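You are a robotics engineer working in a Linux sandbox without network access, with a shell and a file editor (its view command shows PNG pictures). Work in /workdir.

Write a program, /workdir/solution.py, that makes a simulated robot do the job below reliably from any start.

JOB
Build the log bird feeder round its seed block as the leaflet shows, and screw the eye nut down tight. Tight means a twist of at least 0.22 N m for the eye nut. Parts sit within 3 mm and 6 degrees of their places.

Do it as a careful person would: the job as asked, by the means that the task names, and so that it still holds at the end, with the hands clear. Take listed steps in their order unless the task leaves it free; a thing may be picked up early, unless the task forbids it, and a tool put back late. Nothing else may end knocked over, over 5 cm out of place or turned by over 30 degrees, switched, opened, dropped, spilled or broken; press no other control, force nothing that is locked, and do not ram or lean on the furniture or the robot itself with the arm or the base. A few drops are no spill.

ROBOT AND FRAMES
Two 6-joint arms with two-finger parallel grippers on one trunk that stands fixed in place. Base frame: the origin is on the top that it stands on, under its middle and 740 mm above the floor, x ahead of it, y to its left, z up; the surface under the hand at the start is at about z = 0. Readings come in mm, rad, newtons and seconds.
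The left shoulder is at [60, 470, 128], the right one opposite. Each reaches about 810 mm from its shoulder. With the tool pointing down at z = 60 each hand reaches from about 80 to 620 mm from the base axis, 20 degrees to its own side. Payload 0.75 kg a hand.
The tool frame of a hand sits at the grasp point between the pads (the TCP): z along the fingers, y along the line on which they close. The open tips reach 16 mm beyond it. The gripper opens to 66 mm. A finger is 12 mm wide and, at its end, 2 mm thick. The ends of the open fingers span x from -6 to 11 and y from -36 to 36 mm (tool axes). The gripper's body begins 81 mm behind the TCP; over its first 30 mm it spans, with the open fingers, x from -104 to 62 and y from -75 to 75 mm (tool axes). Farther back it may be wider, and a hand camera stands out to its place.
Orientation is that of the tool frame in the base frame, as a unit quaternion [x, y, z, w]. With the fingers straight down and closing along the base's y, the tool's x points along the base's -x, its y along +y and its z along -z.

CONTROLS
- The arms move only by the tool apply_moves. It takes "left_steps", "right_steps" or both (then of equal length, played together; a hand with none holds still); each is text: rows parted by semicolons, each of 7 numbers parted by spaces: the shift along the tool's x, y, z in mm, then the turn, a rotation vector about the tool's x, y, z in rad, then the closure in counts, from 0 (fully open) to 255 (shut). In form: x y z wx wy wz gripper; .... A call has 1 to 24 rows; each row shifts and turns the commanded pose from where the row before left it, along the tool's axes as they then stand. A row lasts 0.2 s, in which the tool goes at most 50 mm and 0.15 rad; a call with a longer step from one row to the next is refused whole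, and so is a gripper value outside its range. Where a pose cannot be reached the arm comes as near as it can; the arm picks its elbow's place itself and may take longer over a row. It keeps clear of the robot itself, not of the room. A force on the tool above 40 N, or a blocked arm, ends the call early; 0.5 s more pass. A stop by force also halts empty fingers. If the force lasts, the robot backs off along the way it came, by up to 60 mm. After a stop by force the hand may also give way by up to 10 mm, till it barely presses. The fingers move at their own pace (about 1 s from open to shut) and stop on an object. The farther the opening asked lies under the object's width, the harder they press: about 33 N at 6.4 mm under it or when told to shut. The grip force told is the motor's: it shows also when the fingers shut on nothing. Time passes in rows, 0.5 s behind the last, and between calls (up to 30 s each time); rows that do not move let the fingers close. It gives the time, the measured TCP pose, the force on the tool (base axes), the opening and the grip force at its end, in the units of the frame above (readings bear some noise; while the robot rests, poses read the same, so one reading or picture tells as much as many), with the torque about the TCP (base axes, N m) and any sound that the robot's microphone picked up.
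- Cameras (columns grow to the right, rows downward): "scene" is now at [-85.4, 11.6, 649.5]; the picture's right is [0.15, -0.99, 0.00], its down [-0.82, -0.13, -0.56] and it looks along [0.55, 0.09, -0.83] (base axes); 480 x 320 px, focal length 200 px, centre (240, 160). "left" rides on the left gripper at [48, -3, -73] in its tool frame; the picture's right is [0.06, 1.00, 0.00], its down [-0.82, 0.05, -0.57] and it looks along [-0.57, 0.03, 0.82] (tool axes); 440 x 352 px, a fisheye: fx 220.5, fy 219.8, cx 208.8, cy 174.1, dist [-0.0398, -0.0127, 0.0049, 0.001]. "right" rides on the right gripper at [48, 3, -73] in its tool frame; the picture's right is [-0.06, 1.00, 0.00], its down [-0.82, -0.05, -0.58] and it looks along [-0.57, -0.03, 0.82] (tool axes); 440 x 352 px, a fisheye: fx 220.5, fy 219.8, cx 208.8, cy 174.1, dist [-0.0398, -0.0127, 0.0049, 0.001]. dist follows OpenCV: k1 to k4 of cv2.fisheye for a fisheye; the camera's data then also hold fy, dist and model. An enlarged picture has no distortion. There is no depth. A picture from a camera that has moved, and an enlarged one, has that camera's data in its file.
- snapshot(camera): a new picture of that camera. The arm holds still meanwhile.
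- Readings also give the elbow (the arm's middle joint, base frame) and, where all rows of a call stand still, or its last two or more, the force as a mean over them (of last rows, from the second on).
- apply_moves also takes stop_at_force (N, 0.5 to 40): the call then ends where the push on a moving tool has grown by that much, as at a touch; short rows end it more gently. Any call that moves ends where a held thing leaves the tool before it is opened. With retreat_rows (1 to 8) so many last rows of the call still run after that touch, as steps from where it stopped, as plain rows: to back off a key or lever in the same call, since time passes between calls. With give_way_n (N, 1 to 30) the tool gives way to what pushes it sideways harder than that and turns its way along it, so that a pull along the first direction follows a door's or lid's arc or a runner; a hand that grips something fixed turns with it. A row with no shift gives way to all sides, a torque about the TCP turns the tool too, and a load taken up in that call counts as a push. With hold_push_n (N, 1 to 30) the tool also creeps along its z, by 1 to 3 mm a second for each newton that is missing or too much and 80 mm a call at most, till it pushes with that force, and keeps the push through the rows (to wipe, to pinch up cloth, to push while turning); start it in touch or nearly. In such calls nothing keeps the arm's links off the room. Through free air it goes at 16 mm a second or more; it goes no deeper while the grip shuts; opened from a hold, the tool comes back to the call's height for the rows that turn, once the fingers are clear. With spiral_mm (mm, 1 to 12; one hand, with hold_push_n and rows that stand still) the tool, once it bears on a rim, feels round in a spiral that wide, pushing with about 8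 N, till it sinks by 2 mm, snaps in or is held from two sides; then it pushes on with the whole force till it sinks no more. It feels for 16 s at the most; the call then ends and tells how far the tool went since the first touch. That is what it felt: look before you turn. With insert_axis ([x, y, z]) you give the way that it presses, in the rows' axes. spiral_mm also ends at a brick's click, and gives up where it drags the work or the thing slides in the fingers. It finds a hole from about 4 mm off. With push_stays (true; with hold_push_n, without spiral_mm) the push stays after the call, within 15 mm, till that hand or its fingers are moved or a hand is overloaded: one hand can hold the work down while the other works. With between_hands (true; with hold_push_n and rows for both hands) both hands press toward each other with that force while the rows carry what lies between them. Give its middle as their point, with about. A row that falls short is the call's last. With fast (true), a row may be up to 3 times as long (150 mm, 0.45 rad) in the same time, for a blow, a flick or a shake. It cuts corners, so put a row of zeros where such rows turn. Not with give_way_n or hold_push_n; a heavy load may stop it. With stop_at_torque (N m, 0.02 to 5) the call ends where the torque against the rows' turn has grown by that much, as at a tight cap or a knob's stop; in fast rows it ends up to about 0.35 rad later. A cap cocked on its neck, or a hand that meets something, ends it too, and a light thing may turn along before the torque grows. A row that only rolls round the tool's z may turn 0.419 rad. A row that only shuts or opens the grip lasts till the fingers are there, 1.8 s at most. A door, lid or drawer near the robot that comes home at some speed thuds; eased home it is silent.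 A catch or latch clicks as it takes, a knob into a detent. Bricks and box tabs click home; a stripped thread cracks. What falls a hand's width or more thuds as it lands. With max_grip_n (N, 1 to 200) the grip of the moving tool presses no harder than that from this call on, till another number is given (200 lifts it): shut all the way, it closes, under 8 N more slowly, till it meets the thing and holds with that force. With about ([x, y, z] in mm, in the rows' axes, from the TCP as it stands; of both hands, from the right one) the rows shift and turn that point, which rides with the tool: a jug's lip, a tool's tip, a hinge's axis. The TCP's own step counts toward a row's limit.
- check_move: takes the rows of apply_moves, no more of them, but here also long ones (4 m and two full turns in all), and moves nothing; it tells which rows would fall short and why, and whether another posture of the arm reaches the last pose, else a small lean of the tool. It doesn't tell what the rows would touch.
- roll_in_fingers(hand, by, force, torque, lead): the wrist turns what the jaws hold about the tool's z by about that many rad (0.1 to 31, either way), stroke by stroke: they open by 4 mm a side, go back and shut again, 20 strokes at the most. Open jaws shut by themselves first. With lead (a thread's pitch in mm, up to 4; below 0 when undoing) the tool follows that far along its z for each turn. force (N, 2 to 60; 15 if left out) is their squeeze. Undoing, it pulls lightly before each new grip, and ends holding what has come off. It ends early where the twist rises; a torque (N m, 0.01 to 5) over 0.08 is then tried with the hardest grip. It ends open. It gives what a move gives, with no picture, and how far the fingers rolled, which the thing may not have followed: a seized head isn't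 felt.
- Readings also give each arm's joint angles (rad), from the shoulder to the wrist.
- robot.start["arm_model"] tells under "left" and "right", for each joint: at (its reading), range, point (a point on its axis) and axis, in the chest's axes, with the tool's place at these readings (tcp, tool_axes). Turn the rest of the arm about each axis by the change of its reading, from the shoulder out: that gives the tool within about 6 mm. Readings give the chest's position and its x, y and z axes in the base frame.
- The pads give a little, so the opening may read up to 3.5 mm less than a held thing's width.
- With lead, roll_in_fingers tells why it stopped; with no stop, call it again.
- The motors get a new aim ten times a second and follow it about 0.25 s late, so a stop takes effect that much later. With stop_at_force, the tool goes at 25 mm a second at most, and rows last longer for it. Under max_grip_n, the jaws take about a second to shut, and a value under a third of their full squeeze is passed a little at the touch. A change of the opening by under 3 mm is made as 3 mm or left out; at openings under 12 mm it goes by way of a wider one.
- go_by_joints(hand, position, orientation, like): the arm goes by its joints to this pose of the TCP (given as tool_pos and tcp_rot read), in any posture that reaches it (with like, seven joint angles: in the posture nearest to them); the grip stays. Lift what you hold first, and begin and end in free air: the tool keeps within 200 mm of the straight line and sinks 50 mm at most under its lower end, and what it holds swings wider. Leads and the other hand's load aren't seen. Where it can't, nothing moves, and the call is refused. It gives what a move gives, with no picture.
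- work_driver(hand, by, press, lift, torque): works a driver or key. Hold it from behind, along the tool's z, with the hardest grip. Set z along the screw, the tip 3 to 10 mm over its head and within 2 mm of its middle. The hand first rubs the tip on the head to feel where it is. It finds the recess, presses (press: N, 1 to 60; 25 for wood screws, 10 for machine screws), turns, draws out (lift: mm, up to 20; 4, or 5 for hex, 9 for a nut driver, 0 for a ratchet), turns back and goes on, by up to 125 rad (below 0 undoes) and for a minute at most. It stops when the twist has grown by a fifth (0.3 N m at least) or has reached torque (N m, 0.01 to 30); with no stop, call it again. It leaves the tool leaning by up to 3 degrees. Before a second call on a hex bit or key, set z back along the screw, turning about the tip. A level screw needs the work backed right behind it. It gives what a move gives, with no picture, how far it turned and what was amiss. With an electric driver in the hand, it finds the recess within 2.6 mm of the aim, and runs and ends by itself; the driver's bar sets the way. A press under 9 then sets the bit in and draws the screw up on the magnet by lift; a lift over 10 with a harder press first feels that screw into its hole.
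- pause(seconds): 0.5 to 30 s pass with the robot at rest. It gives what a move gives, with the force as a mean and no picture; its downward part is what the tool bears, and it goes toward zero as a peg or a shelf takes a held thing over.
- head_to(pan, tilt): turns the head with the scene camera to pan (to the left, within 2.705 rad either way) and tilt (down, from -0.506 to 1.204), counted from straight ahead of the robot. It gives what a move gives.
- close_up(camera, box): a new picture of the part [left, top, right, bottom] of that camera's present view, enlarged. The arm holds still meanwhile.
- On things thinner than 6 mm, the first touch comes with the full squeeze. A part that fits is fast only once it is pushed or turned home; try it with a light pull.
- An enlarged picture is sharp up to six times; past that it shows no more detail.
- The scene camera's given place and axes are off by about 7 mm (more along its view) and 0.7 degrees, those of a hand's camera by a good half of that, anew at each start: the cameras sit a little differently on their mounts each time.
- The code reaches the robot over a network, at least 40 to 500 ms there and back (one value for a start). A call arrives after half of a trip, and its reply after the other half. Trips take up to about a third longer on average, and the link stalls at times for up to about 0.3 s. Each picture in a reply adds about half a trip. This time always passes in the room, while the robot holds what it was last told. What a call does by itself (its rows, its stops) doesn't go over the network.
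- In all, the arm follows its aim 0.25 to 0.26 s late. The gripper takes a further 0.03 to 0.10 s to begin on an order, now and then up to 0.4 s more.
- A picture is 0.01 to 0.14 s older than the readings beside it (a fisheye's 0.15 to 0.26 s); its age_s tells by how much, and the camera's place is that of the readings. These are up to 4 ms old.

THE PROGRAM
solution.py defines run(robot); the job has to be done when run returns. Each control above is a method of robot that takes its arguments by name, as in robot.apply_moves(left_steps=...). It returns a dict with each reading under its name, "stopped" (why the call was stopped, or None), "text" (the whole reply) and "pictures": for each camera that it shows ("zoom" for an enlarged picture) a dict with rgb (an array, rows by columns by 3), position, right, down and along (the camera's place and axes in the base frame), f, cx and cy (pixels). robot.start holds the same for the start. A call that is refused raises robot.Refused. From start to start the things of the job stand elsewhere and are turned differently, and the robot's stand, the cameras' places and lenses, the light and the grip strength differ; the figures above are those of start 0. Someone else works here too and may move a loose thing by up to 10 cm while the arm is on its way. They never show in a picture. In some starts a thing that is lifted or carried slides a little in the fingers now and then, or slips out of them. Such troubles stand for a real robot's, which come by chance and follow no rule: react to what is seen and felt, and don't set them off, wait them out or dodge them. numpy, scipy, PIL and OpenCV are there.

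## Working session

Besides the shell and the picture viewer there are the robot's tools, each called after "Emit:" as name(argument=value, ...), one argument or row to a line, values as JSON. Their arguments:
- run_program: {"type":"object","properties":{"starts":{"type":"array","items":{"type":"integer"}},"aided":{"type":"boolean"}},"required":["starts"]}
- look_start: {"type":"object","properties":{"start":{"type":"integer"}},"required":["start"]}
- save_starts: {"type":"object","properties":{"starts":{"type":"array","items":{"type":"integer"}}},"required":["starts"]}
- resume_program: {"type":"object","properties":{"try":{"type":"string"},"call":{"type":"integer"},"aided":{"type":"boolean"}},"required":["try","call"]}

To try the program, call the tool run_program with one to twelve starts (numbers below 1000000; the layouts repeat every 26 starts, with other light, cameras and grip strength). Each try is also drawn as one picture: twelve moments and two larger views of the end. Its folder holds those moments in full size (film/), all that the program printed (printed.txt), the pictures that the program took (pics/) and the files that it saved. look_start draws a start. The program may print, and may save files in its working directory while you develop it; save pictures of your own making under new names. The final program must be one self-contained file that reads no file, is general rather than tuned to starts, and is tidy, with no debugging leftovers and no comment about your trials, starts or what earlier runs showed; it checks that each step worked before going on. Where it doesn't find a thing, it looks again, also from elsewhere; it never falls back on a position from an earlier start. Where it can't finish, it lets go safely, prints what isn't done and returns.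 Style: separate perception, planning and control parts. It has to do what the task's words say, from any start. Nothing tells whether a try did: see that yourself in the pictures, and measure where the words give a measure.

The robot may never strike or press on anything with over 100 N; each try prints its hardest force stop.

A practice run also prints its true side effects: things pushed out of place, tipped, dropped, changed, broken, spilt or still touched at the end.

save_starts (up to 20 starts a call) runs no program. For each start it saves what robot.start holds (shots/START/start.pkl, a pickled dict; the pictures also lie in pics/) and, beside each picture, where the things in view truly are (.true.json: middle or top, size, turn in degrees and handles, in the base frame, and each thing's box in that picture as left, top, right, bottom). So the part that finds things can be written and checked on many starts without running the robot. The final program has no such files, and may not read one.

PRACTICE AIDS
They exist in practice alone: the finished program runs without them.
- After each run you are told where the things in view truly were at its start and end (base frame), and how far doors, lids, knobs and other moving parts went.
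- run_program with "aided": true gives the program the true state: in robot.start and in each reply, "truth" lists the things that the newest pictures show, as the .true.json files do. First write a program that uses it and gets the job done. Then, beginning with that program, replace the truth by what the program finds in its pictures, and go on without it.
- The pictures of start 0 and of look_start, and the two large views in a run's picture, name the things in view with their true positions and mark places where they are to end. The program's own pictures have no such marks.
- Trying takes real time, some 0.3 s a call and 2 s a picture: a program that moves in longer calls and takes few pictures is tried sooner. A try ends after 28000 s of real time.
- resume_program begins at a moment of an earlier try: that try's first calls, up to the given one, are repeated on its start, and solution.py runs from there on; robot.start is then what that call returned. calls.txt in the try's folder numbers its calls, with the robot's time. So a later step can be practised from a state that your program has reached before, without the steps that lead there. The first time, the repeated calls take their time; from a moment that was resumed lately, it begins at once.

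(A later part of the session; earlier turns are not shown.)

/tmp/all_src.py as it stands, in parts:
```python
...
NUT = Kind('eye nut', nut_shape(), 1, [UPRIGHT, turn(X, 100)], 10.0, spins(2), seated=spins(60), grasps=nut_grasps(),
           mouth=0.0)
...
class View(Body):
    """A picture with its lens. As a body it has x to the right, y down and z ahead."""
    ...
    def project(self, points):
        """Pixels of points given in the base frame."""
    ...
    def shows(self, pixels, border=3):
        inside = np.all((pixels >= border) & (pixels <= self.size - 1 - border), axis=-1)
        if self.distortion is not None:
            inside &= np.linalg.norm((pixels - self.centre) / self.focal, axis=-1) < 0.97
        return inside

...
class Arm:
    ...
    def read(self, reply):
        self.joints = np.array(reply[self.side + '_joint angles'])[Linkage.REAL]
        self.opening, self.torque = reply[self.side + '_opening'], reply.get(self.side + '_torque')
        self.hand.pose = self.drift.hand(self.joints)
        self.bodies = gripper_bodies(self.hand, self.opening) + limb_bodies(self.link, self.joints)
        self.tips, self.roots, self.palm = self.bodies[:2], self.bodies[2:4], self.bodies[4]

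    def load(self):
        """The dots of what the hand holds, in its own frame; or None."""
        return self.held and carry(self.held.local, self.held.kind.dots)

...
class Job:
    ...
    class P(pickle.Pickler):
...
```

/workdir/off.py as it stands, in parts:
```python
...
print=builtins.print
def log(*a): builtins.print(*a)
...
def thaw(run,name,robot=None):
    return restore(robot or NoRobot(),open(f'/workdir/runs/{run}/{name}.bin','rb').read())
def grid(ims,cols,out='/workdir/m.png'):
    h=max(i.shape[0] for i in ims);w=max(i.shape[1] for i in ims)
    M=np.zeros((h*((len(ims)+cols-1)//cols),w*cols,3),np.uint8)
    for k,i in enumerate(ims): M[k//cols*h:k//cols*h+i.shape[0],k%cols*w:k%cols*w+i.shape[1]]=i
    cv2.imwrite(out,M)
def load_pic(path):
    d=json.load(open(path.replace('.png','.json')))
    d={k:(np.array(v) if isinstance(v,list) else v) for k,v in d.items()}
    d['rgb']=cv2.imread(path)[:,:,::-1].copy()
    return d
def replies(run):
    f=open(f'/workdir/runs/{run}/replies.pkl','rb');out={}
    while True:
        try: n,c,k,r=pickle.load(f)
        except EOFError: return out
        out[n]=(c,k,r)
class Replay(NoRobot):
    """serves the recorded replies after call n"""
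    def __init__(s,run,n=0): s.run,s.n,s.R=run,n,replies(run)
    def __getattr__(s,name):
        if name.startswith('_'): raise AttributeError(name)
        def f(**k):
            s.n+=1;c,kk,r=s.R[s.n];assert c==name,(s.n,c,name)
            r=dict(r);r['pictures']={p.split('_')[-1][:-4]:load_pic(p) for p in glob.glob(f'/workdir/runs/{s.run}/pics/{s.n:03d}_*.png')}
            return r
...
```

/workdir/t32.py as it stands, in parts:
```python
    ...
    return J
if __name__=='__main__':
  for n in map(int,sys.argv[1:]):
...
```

```bash
cd /workdir && python3 - <<'E'
import re
s=open('off.py').read()
s=s.replace('''    def __init__(s,run,n=0): s.run,s.n,s.R=run,n,replies(run)''','''    def __init__(s,run,n=0):
        s.run,s.n,s.R=run,n,replies(run)
        pics=sorted((int(os.path.basename(p).split('_')[0]),p) for p in glob.glob(f'/workdir/runs/{run}/pics/*.png'))
        calls=[n for n,(c,k,r) in s.R.items() if c in('snapshot','close_up')]
        s.P=dict(zip(calls,[p for n,p in pics if n]))''')
s=s.replace('''for p in glob.glob(f'/workdir/runs/{s.run}/pics/{s.n:03d}_*.png')}''','''for p in [s.P.get(s.n)] if p}''')
open('off.py','w').write(s)
E
for r in 80 89 95 85 101 91 86; do echo "== $r"; grep -n "take eye nut\|hand-over\|put down" runs/042_start$r/log.txt | sed -E 's/ +/ /g' | tail -3 | cut -c1-200; n=$(grep -n "take eye nut" runs/042_start$r/log.txt | head -1 | cut -d: -f1); tail -n +$n runs/042_start$r/log.txt | grep "dip\|misfit enter\|PRINT" | sed -E 's/ +/ /g' | head -9 | tr '\n' ';' | cut -c1-520; echo; done
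```

```text
== 80
97:hand-over [401.1 -75.1 181.3 149.9 -35.2 -56.2] cost 7.3 w 22.0
150:hand-over [351.3 -1. 190.1 -0.8 -66.1 87.1] cost 5.8 w 22.0
234:take eye nut cost 3.3 left [645. 397. 23. -25.3 -2. 101.3] [ 641.6 390.8 35.2 -114.3 25.3 -177.8] w 18.0
 misfit enter [[-0.5, 0.2, 4.3]]; dip 9.3 moved [ 0.2 -0.5 -6.1]; misfit enter [[-0.8, -0.1, -1.5]]; dip -8.0 moved [-0.9 0.3 0.1]; dip 0.0 moved [-0. 0.2 -0. ];PRINT c898 Trouble: the eye nut is not where it was;PRINT c955 Trouble: the eye nut is not where it was;PRINT c1010 Trouble: the eye nut is not where it was;PRINT c1129 The feeder is built and the eye nut is tight.;

== 89
159:hand-over [ 388.5 -59.3 195.4 -147.4 36. -66.1] cost 5.6 w 22.0
323:take eye nut cost 8.2 left [595.3 399.3 23.1 120.3 1.2 100.7] [596.3 400.1 32.3 30.3 0.7 178.8] w 18.0
326:hand-over [353. 119.1 291.9 -67.6 -39.7 74.2] cost 7.1 w 7.0
 misfit enter [[-0.7, -0.2, 3.3]]; dip 8.3 moved [ 3.3 0.4 -3.9]; misfit enter [[0.9, -0.5, -2.1]]; dip -8.0 moved [-0.2 -0.4 0.1]; dip 0.0 moved [-0.1 -0.1 -0. ];PRINT c830 Trouble: the eye nut is not where it was;PRINT c848 Trouble: the eye nut is not where it was;PRINT c865 Trouble: the eye nut is not where it was;PRINT c994 Trouble: the eye nut is not where it was;

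== 95
94:hand-over [ 338.1 -22.5 191.8 158.9 56.5 -104.5] cost 7.1 w 22.0
225:take eye nut cost 3.4 left [558.1 429. 21.7 24.8 0.2 100.7] [561. 422.7 34. -65.3 24.7 179.7] w 18.0
 misfit enter [[-0.1, 0.3, 2.6]]; dip 7.6 moved [ 0.6 -0.6 -5.2]; misfit enter [[-0.1, 0.2, -2.4]]; dip -8.0 moved [-0.6 0.1 -0.1]; dip 0.0 moved [-0.2 0.3 -0.8];PRINT c900 Trouble: the eye nut is not where it was;PRINT c1076 Trouble: the eye nut is not where it was;PRINT c1094 Trouble: the eye nut is not where it was;PRINT c1112 Trouble: the eye nut is not where it was;

== 85
419:take eye nut cost 6.1 left [530.5 297.2 11.8 90.1 0.1 0. ] [ 530.5 306.2 51.4 90.2 45.1 -180. ] w 7.0
455:take eye nut cost 5.0 left [530.6 297. 11.7 90.3 -0.2 0.1] [ 530.6 298.8 44.2 90.3 44.8 -179.9] w 7.0
477:take eye nut cost 5.5 left [530.4 297.7 12.2 -89.8 -0.5 0. ] [530.3 308.2 50.9 90.2 50.5 180. ] w 7.0
PRINT c835 Trouble: the eye nut is not where it was;PRINT c870 Trouble: the eye nut is not where it was;PRINT c918 Trouble: the eye nut is not where it was;PRINT c952 Trouble: the eye nut is not where it was;PRINT c985 Trouble: the eye nut is not where it was;PRINT c1046 Trouble: the eye nut is not where it was; misfit enter [[-0.2, 0.3, 2.2]]; dip 7.2 moved [ 1.4 -0.5 -5. ]; misfit enter [[-0.5, 0.3, -2.1]];

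== 101
55:hand-over [334.2 31. 215.3 60.9 66.5 136.7] cost 7.2 w 22.0
129:hand-over [346.4 -40.7 189.9 5.4 -53.7 76.8] cost 7.1 w 22.0
346:take eye nut cost 3.0 left [ 628.6 378.5 23.3 -102.4 4.3 101.7] [621.5 379.1 35.5 165.6 25.6 175.2] w 18.0
 misfit enter [[-0.3, 0.4, 3.1]]; dip 8.1 moved [ 0.7 -1.1 -4.8]; misfit enter [[0.1, -0.5, -2.2]]; dip -8.0 moved [-0.9 0.8 -0.5]; dip 0.0 moved [ 0.1 0.2 -0.1];PRINT c817 Trouble: the eye nut is not where it was;PRINT c872 Trouble: the eye nut is not where it was;PRINT c890 Trouble: the eye nut is not where it was;PRINT c910 Trouble: the eye nut is not where it was;

== 91
445:put down [472.6 292.5 10.7 -87.1 0. 0. ]
447:put down [ 447.9 217.8 10.7 -137.8 0. 0. ]
449:put down [562.7 244.5 10.7 -3.4 0. 0. ]
 misfit enter [[-0.4, 0.3, 3.4]]; dip 8.4 moved [-0.1 -2.7 -2.8]; misfit enter [[0.1, -1.9, 2.7]]; dip -2.3 moved [ 0.5 -0.6 2.9]; misfit enter [[-0.5, 0.6, 3.1]]; dip 8.1 moved [ 0.6 -0.2 -3.5]; misfit enter [[0.6, 0.2, 0.1]]; dip -4.9 moved [0. 0. 0.]; misfit enter [[0.2, 1.4, 3.4]];

== 86
149:hand-over [ 415.1 -132.1 179.5 91.3 13.4 -45.3] cost 5.8 w 22.0
269:take eye nut cost 10.6 left [582.6 397.2 22.2 42.4 -0.4 100.9] [588.8 390.3 33.8 132.4 -6.9 179.6] w 18.0
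287:take eye nut cost 10.1 left [582.1 396.9 23.2 42.2 -0.5 101. ] [588. 390.3 31.8 132.2 -7. 179.5] w 18.0
PRINT c601 Trouble: the eye nut is not where it was; misfit enter [[0.1, 0.4, 2.7]]; dip 7.7 moved [ 0.4 -0.5 -3.1]; misfit enter [[1.6, 0.5, -1.1]]; dip -8.0 moved [-1.4 0.6 4.9];PRINT c703 Trouble: the left camera does not show things where they should be;PRINT c711 Trouble: there is no place to lay the eye nut down;PRINT c717 Trouble: there is no place to lay the eye nut down;PRINT c723 Trouble: there is no place to lay the eye nut down;
```

```bash
cd /workdir && cat > nutset.py <<'E'
"""all hand-camera looks of the runs in which the loose nut is in view"""
from off import *
import re
def loose_sets():
    out=[]
    for run in sorted(os.path.basename(p) for p in glob.glob('/workdir/runs/042_*')):
        rb=Replay(run)
        for f in sorted(glob.glob(f'/workdir/runs/{run}/explore_*.bin')):
            n=int(f[-8:-4])
            if n+2 not in rb.R or rb.R[n+2][0]!='snapshot': continue
            t=[t for t in rb.R[n+2][2].get('truth',()) if t['name']=='eye nut']
            if t: out.append((run,n,t[0],rb.P[n+2]))
    return out
if __name__=='__main__':
    S=loose_sets();import collections
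    print(collections.Counter(s[0] for s in S));seen=collections.Counter();ims=[]
    for run,n,t,p in S:
        seen[run]+=1
        if seen[run]>(6 if run.endswith(('87','91')) else 3): continue
        b=np.array(t['box']);c=(b[:2]+b[2:])/2;im=cv2.imread(p)
        im=cv2.resize(cv2.getRectSubPix(im,(110,110),tuple(map(float,c))),None,fx=2,fy=2,interpolation=cv2.INTER_CUBIC)
        cv2.putText(im,f"{run[9:]} {n} {t['tilt']}",(2,14),0,0.5,(0,0,255),1);ims.append(im)
    print(S[0][2]);grid(ims,6)
E
python3 nutset.py
```

```text
Counter({'042_start101': 3, '042_start91': 2})Traceback (most recent call last):
  File "/workdir/nutset.py", line 20, in <module>
    b=np.array(t['box']);c=(b[:2]+b[2:])/2;im=cv2.imread(p)
               ~^^^^^^^
KeyError: 'box'
```

View /workdir/m.png

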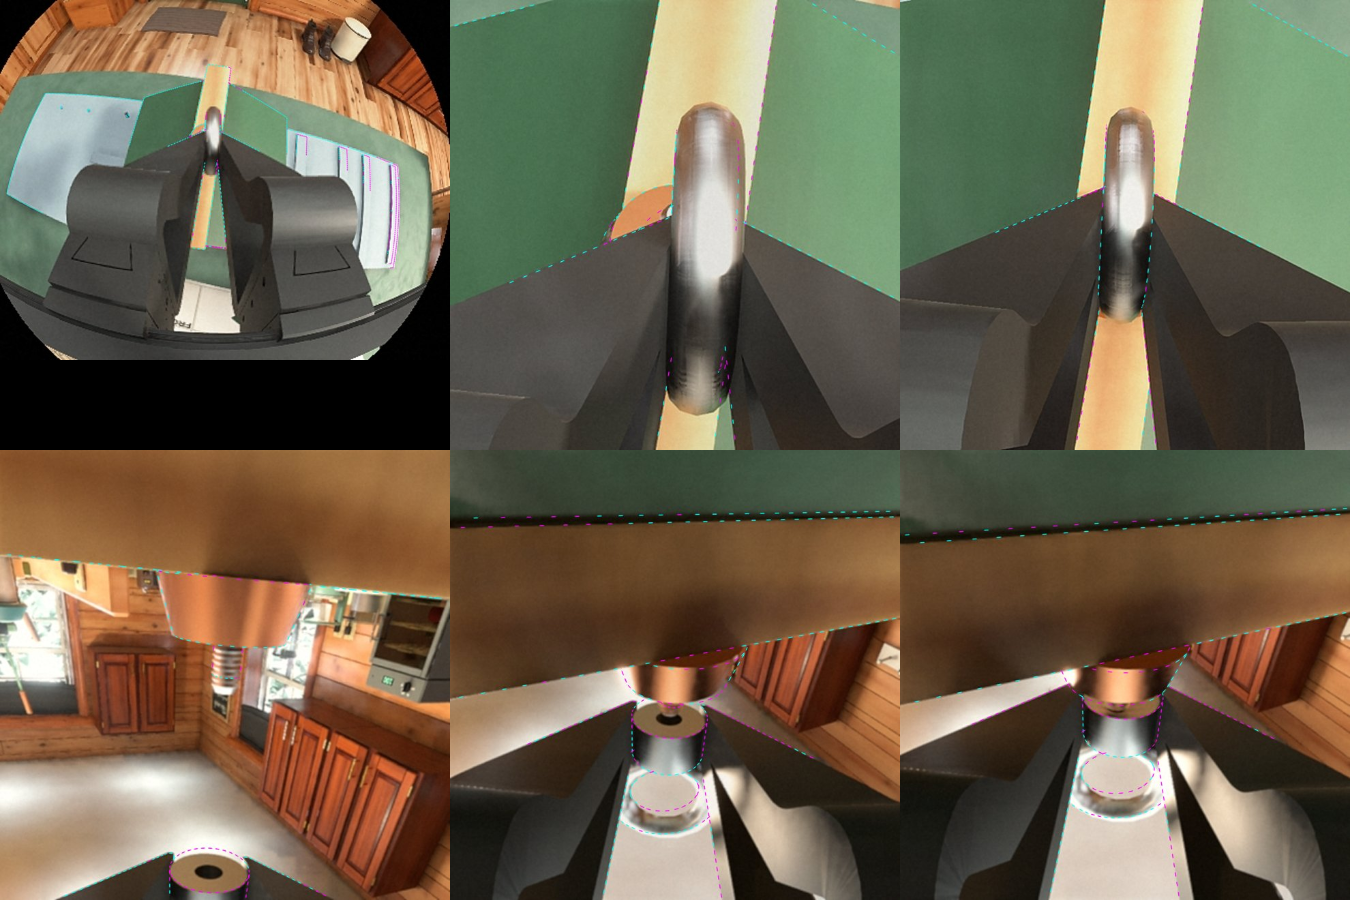

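```bash
cd /workdir && cat > nutset.py <<'E'
"""hand-camera looks of the runs in which the loose nut is in view"""
from off import *
import re
AT={'80':(645,397,23),'89':(595,399,23),'95':(558,429,22),'85':(530,297,30),'101':(628,378,23),'86':(582,397,22),'87':(581,289,15),'91':None}
def loose_sets():
    out=[]
    for k,at in AT.items():
        run='042_start'+k;rb=Replay(run);count=0
        for f in sorted(glob.glob(f'/workdir/runs/{run}/explore_*.bin')):
            n=int(f[-8:-4])
            if n>1000 and k=='87': break
            J,(arm,kind,place)=thaw(run,f'explore_{n:04d}')
            if kind is not NUT or n+2 not in rb.R or rb.R[n+2][0]!='snapshot': continue
            if k=='91': print(n,place,[t for t in rb.R[n+2][2].get('truth',()) if t['name']=='eye nut'][:1]);at=(620,322,15)
            v=View(load_pic(rb.P[n+2]),arm.camera);px=v.project(np.array(at,float))
            if v.shows(px,25) and np.linalg.norm(at-v.position)<300: out.append((run,n,px,rb.P[n+2],np.linalg.norm(at-v.position)))
    return out
if __name__=='__main__':
    S=loose_sets();pickle.dump(S,open('/workdir/nutset.pkl','wb'))
    print(collections.Counter(s[0] for s in S));seen=collections.Counter();ims=[]
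    for run,n,c,p,d in S:
        seen[run]+=1
        if seen[run]>(9 if run.endswith(('87','91')) else 3): continue
        im=cv2.imread(p)
        im=cv2.resize(cv2.getRectSubPix(im,(110,110),tuple(map(float,c))),None,fx=2,fy=2,interpolation=cv2.INTER_CUBIC)
        cv2.putText(im,f"{run[9:]} {n} {d:.0f}",(2,14),0,0.5,(0,0,255),1);ims.append(im)
    grid(ims,6)
E
python3 nutset.py | cut -c1-250
```

```text
695 [611.  404.2  15.2] []
700 [ 566.4 -336.7   24.3] [{'name': 'eye nut', 'centre': [595.0, 388.0, 33.0], 'size': [36.0, 18.0, 44.0], 'yaw': 88.0, 'tilt': 0, 'foot_top_z': [11.0, 55.0]}]
704 [ 552.9 -102.4   18.6] []
709 [493.4 325.7  20. ] []
715 [400. 300.  20.] []
719 [600. 300.  20.] []
723 [400. 500.  20.] []
727 [600. 500.  20.] []
732 [583.4 382.9  32.1] []
736 [400. 100.  20.] []
741 [ 302.6 -484.2    7.2] []
746 [600. 100.  20.] []
751 [ 400. -100.   20.] []
756 [ 600. -100.   20.] []
760 [ 400. -300.   20.] []
764 [ 600. -300.   20.] []
768 [ 400. -500.   20.] []
773 [ 600. -500.   20.] []
785 [611.2 404.4  14.8] [{'name': 'eye nut', 'centre': [595.0, 388.0, 33.0], 'size': [36.0, 18.0, 44.0], 'yaw': 88.0, 'tilt': 0, 'foot_top_z': [11.0, 55.0]}]
Counter({'042_start87': 30, '042_start85': 24, '042_start91': 7, '042_start86': 4, '042_start89': 2, '042_start101': 2, '042_start80': 1, '042_start95': 1})
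```

View /workdir/m.png

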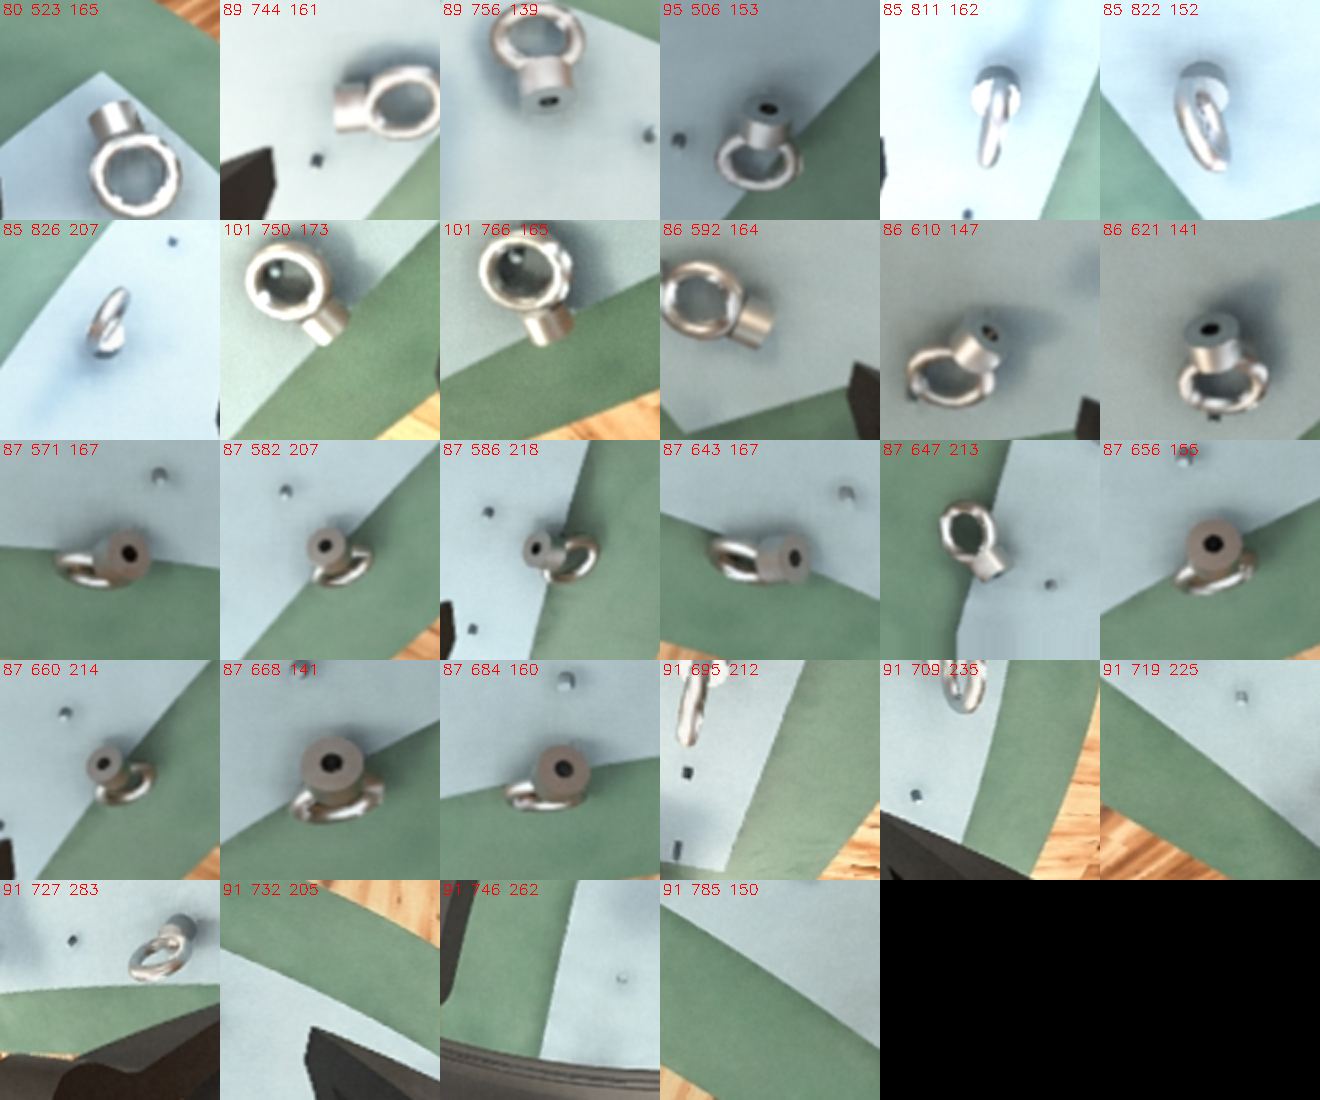

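```bash
cd /workdir && sed -i "s/'91':None/'91':(595,388,33)/; /if k=='91': print/d" nutset.py && python3 nutset.py && cat > t36.py <<'E'
from off import *
S=pickle.load(open('/workdir/nutset.pkl','rb'));seen=collections.Counter();ims=[]
def warm(rgb,px):
    s=cv2.GaussianBlur(rgb,(0,0),max(0.7*px,0.8))+8
    red=np.log(s[...,0]/s[...,1])
    d=int(26*px)|1
    return cv2.morphologyEx(red,cv2.MORPH_TOPHAT,cv2.getStructuringElement(cv2.MORPH_ELLIPSE,(d,d)))
for run,n,c,p,d in S:
    seen[run]+=1
    if seen[run]>(3 if run.endswith(('87','91','85')) else 1): continue
    im=cv2.imread(p);w=warm(im[:,:,::-1].astype(np.float32),220/d)
    w=cv2.cvtColor((np.clip(w/0.15,0,1)*255).astype(np.uint8),cv2.COLOR_GRAY2BGR)
    for i in (im,w):
        ims.append(cv2.resize(cv2.getRectSubPix(i,(147,147),tuple(map(float,c))),None,fx=1.5,fy=1.5,interpolation=cv2.INTER_CUBIC))
grid(ims,6)
E
python3 t36.py
```

```text
Counter({'042_start87': 30, '042_start85': 24, '042_start91': 6, '042_start86': 4, '042_start89': 2, '042_start101': 2, '042_start80': 1, '042_start95': 1})
```

View /workdir/m.png

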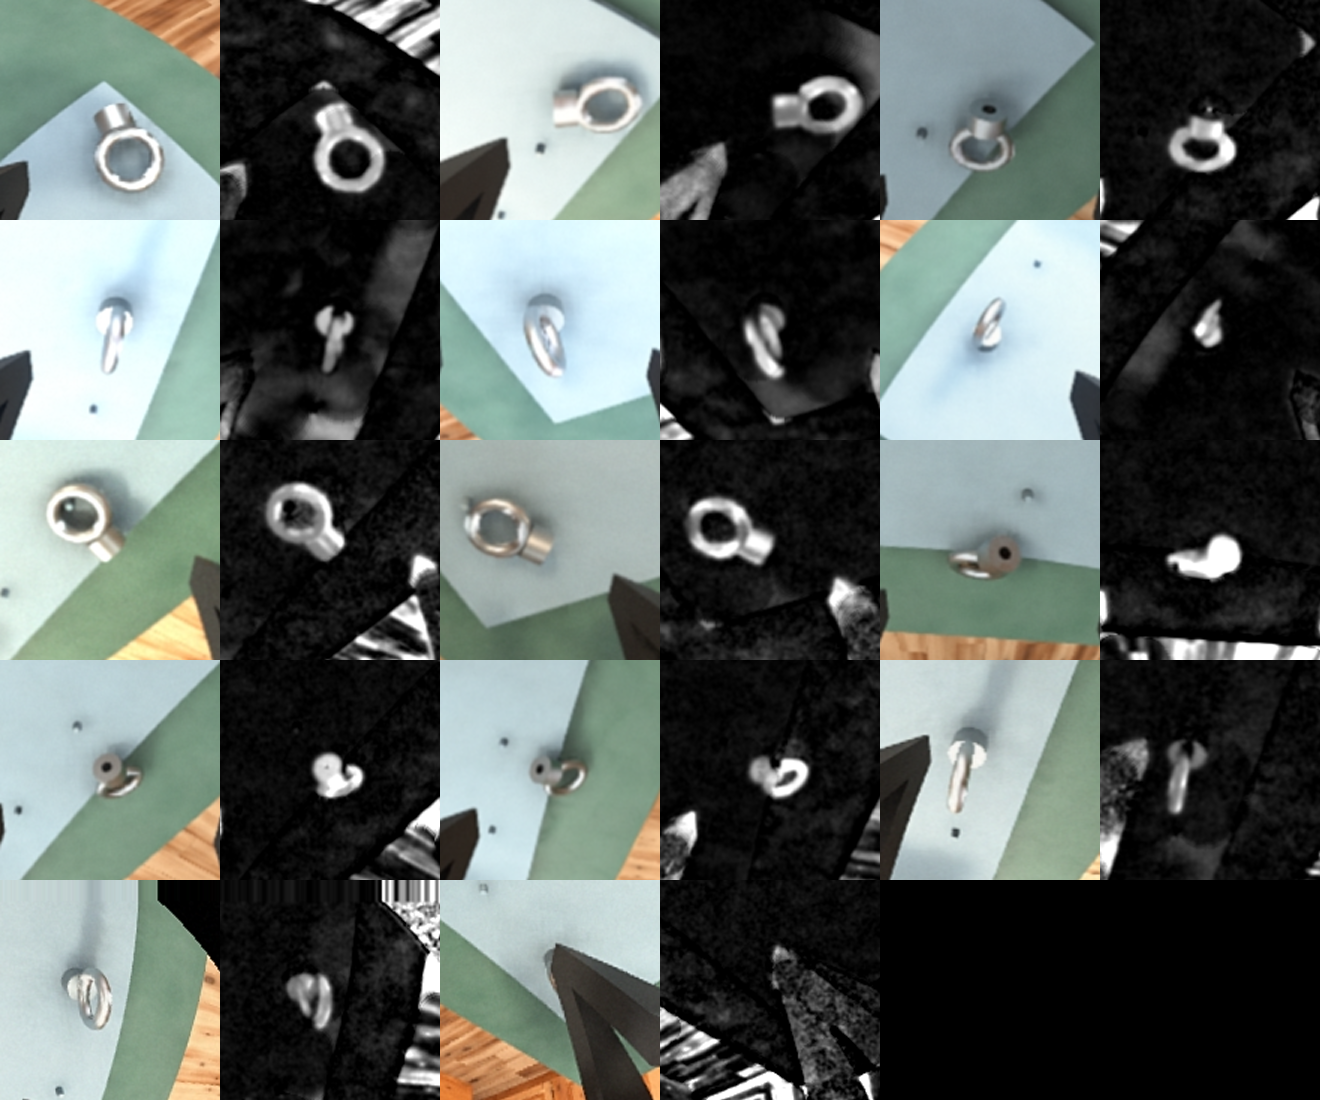

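```bash
cd /workdir && cat /tmp/ed.py; cat src/f_kinematics.py | sed -n 1,25p; cat t26.py
```

```text
def sub(f,a,b,n=1):
    p='/workdir/src/'+f if not f.startswith('/') else f;s=open(p).read();assert s.count(a)>=1,(f,a);assert n!=1 or s.count(a)==1,(f,a,s.count(a));open(p,'w').write(s.replace(a,b))
def cut(f,a,b,new):
    p='/workdir/src/'+f if not f.startswith('/') else f;s=open(p).read();i=s.index(a);j=s.index(b,i);open(p,'w').write(s[:i]+new+s[j:])
# ======================================================================================
# Planning: the arm
# ======================================================================================

def about(axis, angles):
    """Rotation matrices about base axis 0, 1 or 2, for an array of angles."""
    a, b = (axis + 1) % 3, (axis + 2) % 3
    out = np.zeros((*np.shape(angles), 3, 3))
    out[..., axis, axis] = 1
    out[..., a, a] = out[..., b, b] = np.cos(angles)
    out[..., b, a] = np.sin(angles)
    out[..., a, b] = -np.sin(angles)
    return out


class Linkage:
    """One arm's links. Its joints: waist, shoulder, elbow, forearm roll, wrist pitch, wrist roll."""

    REAL = [0, 1, 3, 4, 5, 6]
    UPPER = np.array([60.0, 0.0, 300.0])
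    FOREARM = 300.0
    HAND = 199.7

    def __init__(self, model, chest):
        self.shoulder, self.lean, self.zero = np.add(model['point'][1], chest), np.eye(3), np.zeros(6)
"""first survey on the saved panoramas (regression)"""
from dev import *
from layouts import layout
import t14
class FakeRig:
    arms=[]
    def bodies(s): return []
for s in map(int,sys.argv[1:]):
    p,Zs=pickle.load(open(f'runs/012_start{s}/data.pkl','rb'))
    w=World();e=Eyes(FakeRig(),w);e._picture=lambda c,box=None:p
    e._panorama=lambda:View(t14.pano(s),e.head)
    t0=time.time();e._survey_anew();T=layout(s%26)
    fl=[b for b in T if b.kind is FLOOR][0];d=w.floor.position-fl.position
    out=[]
    for q in w.parts:
        c=[b for b in T if b.kind is q.kind]
        if q.kind in (LEAFLET,FLOOR): continue
        if not c: out.append('%s unknown %s'%(q.kind.name,q.position.round()));continue
        b=min(c,key=lambda b:np.linalg.norm(b.middle-q.middle+d));err=q.middle-b.middle-d
        if np.linalg.norm(err[:2])>8 or abs(err[2])>3 or not q.sure: out.append('%s%s %s tilt %.0f/%.0f'%(q.kind.name,'?'*(not q.sure),err.round(),tilt_of(q.pose[:3,2]),tilt_of(b.pose[:3,2])))
    print(s,s%26,'%.0fs'%(time.time()-t0),'lacks',[k.name for k in KINDS if w.lacks(k)],' | '.join(out),flush=True)
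```

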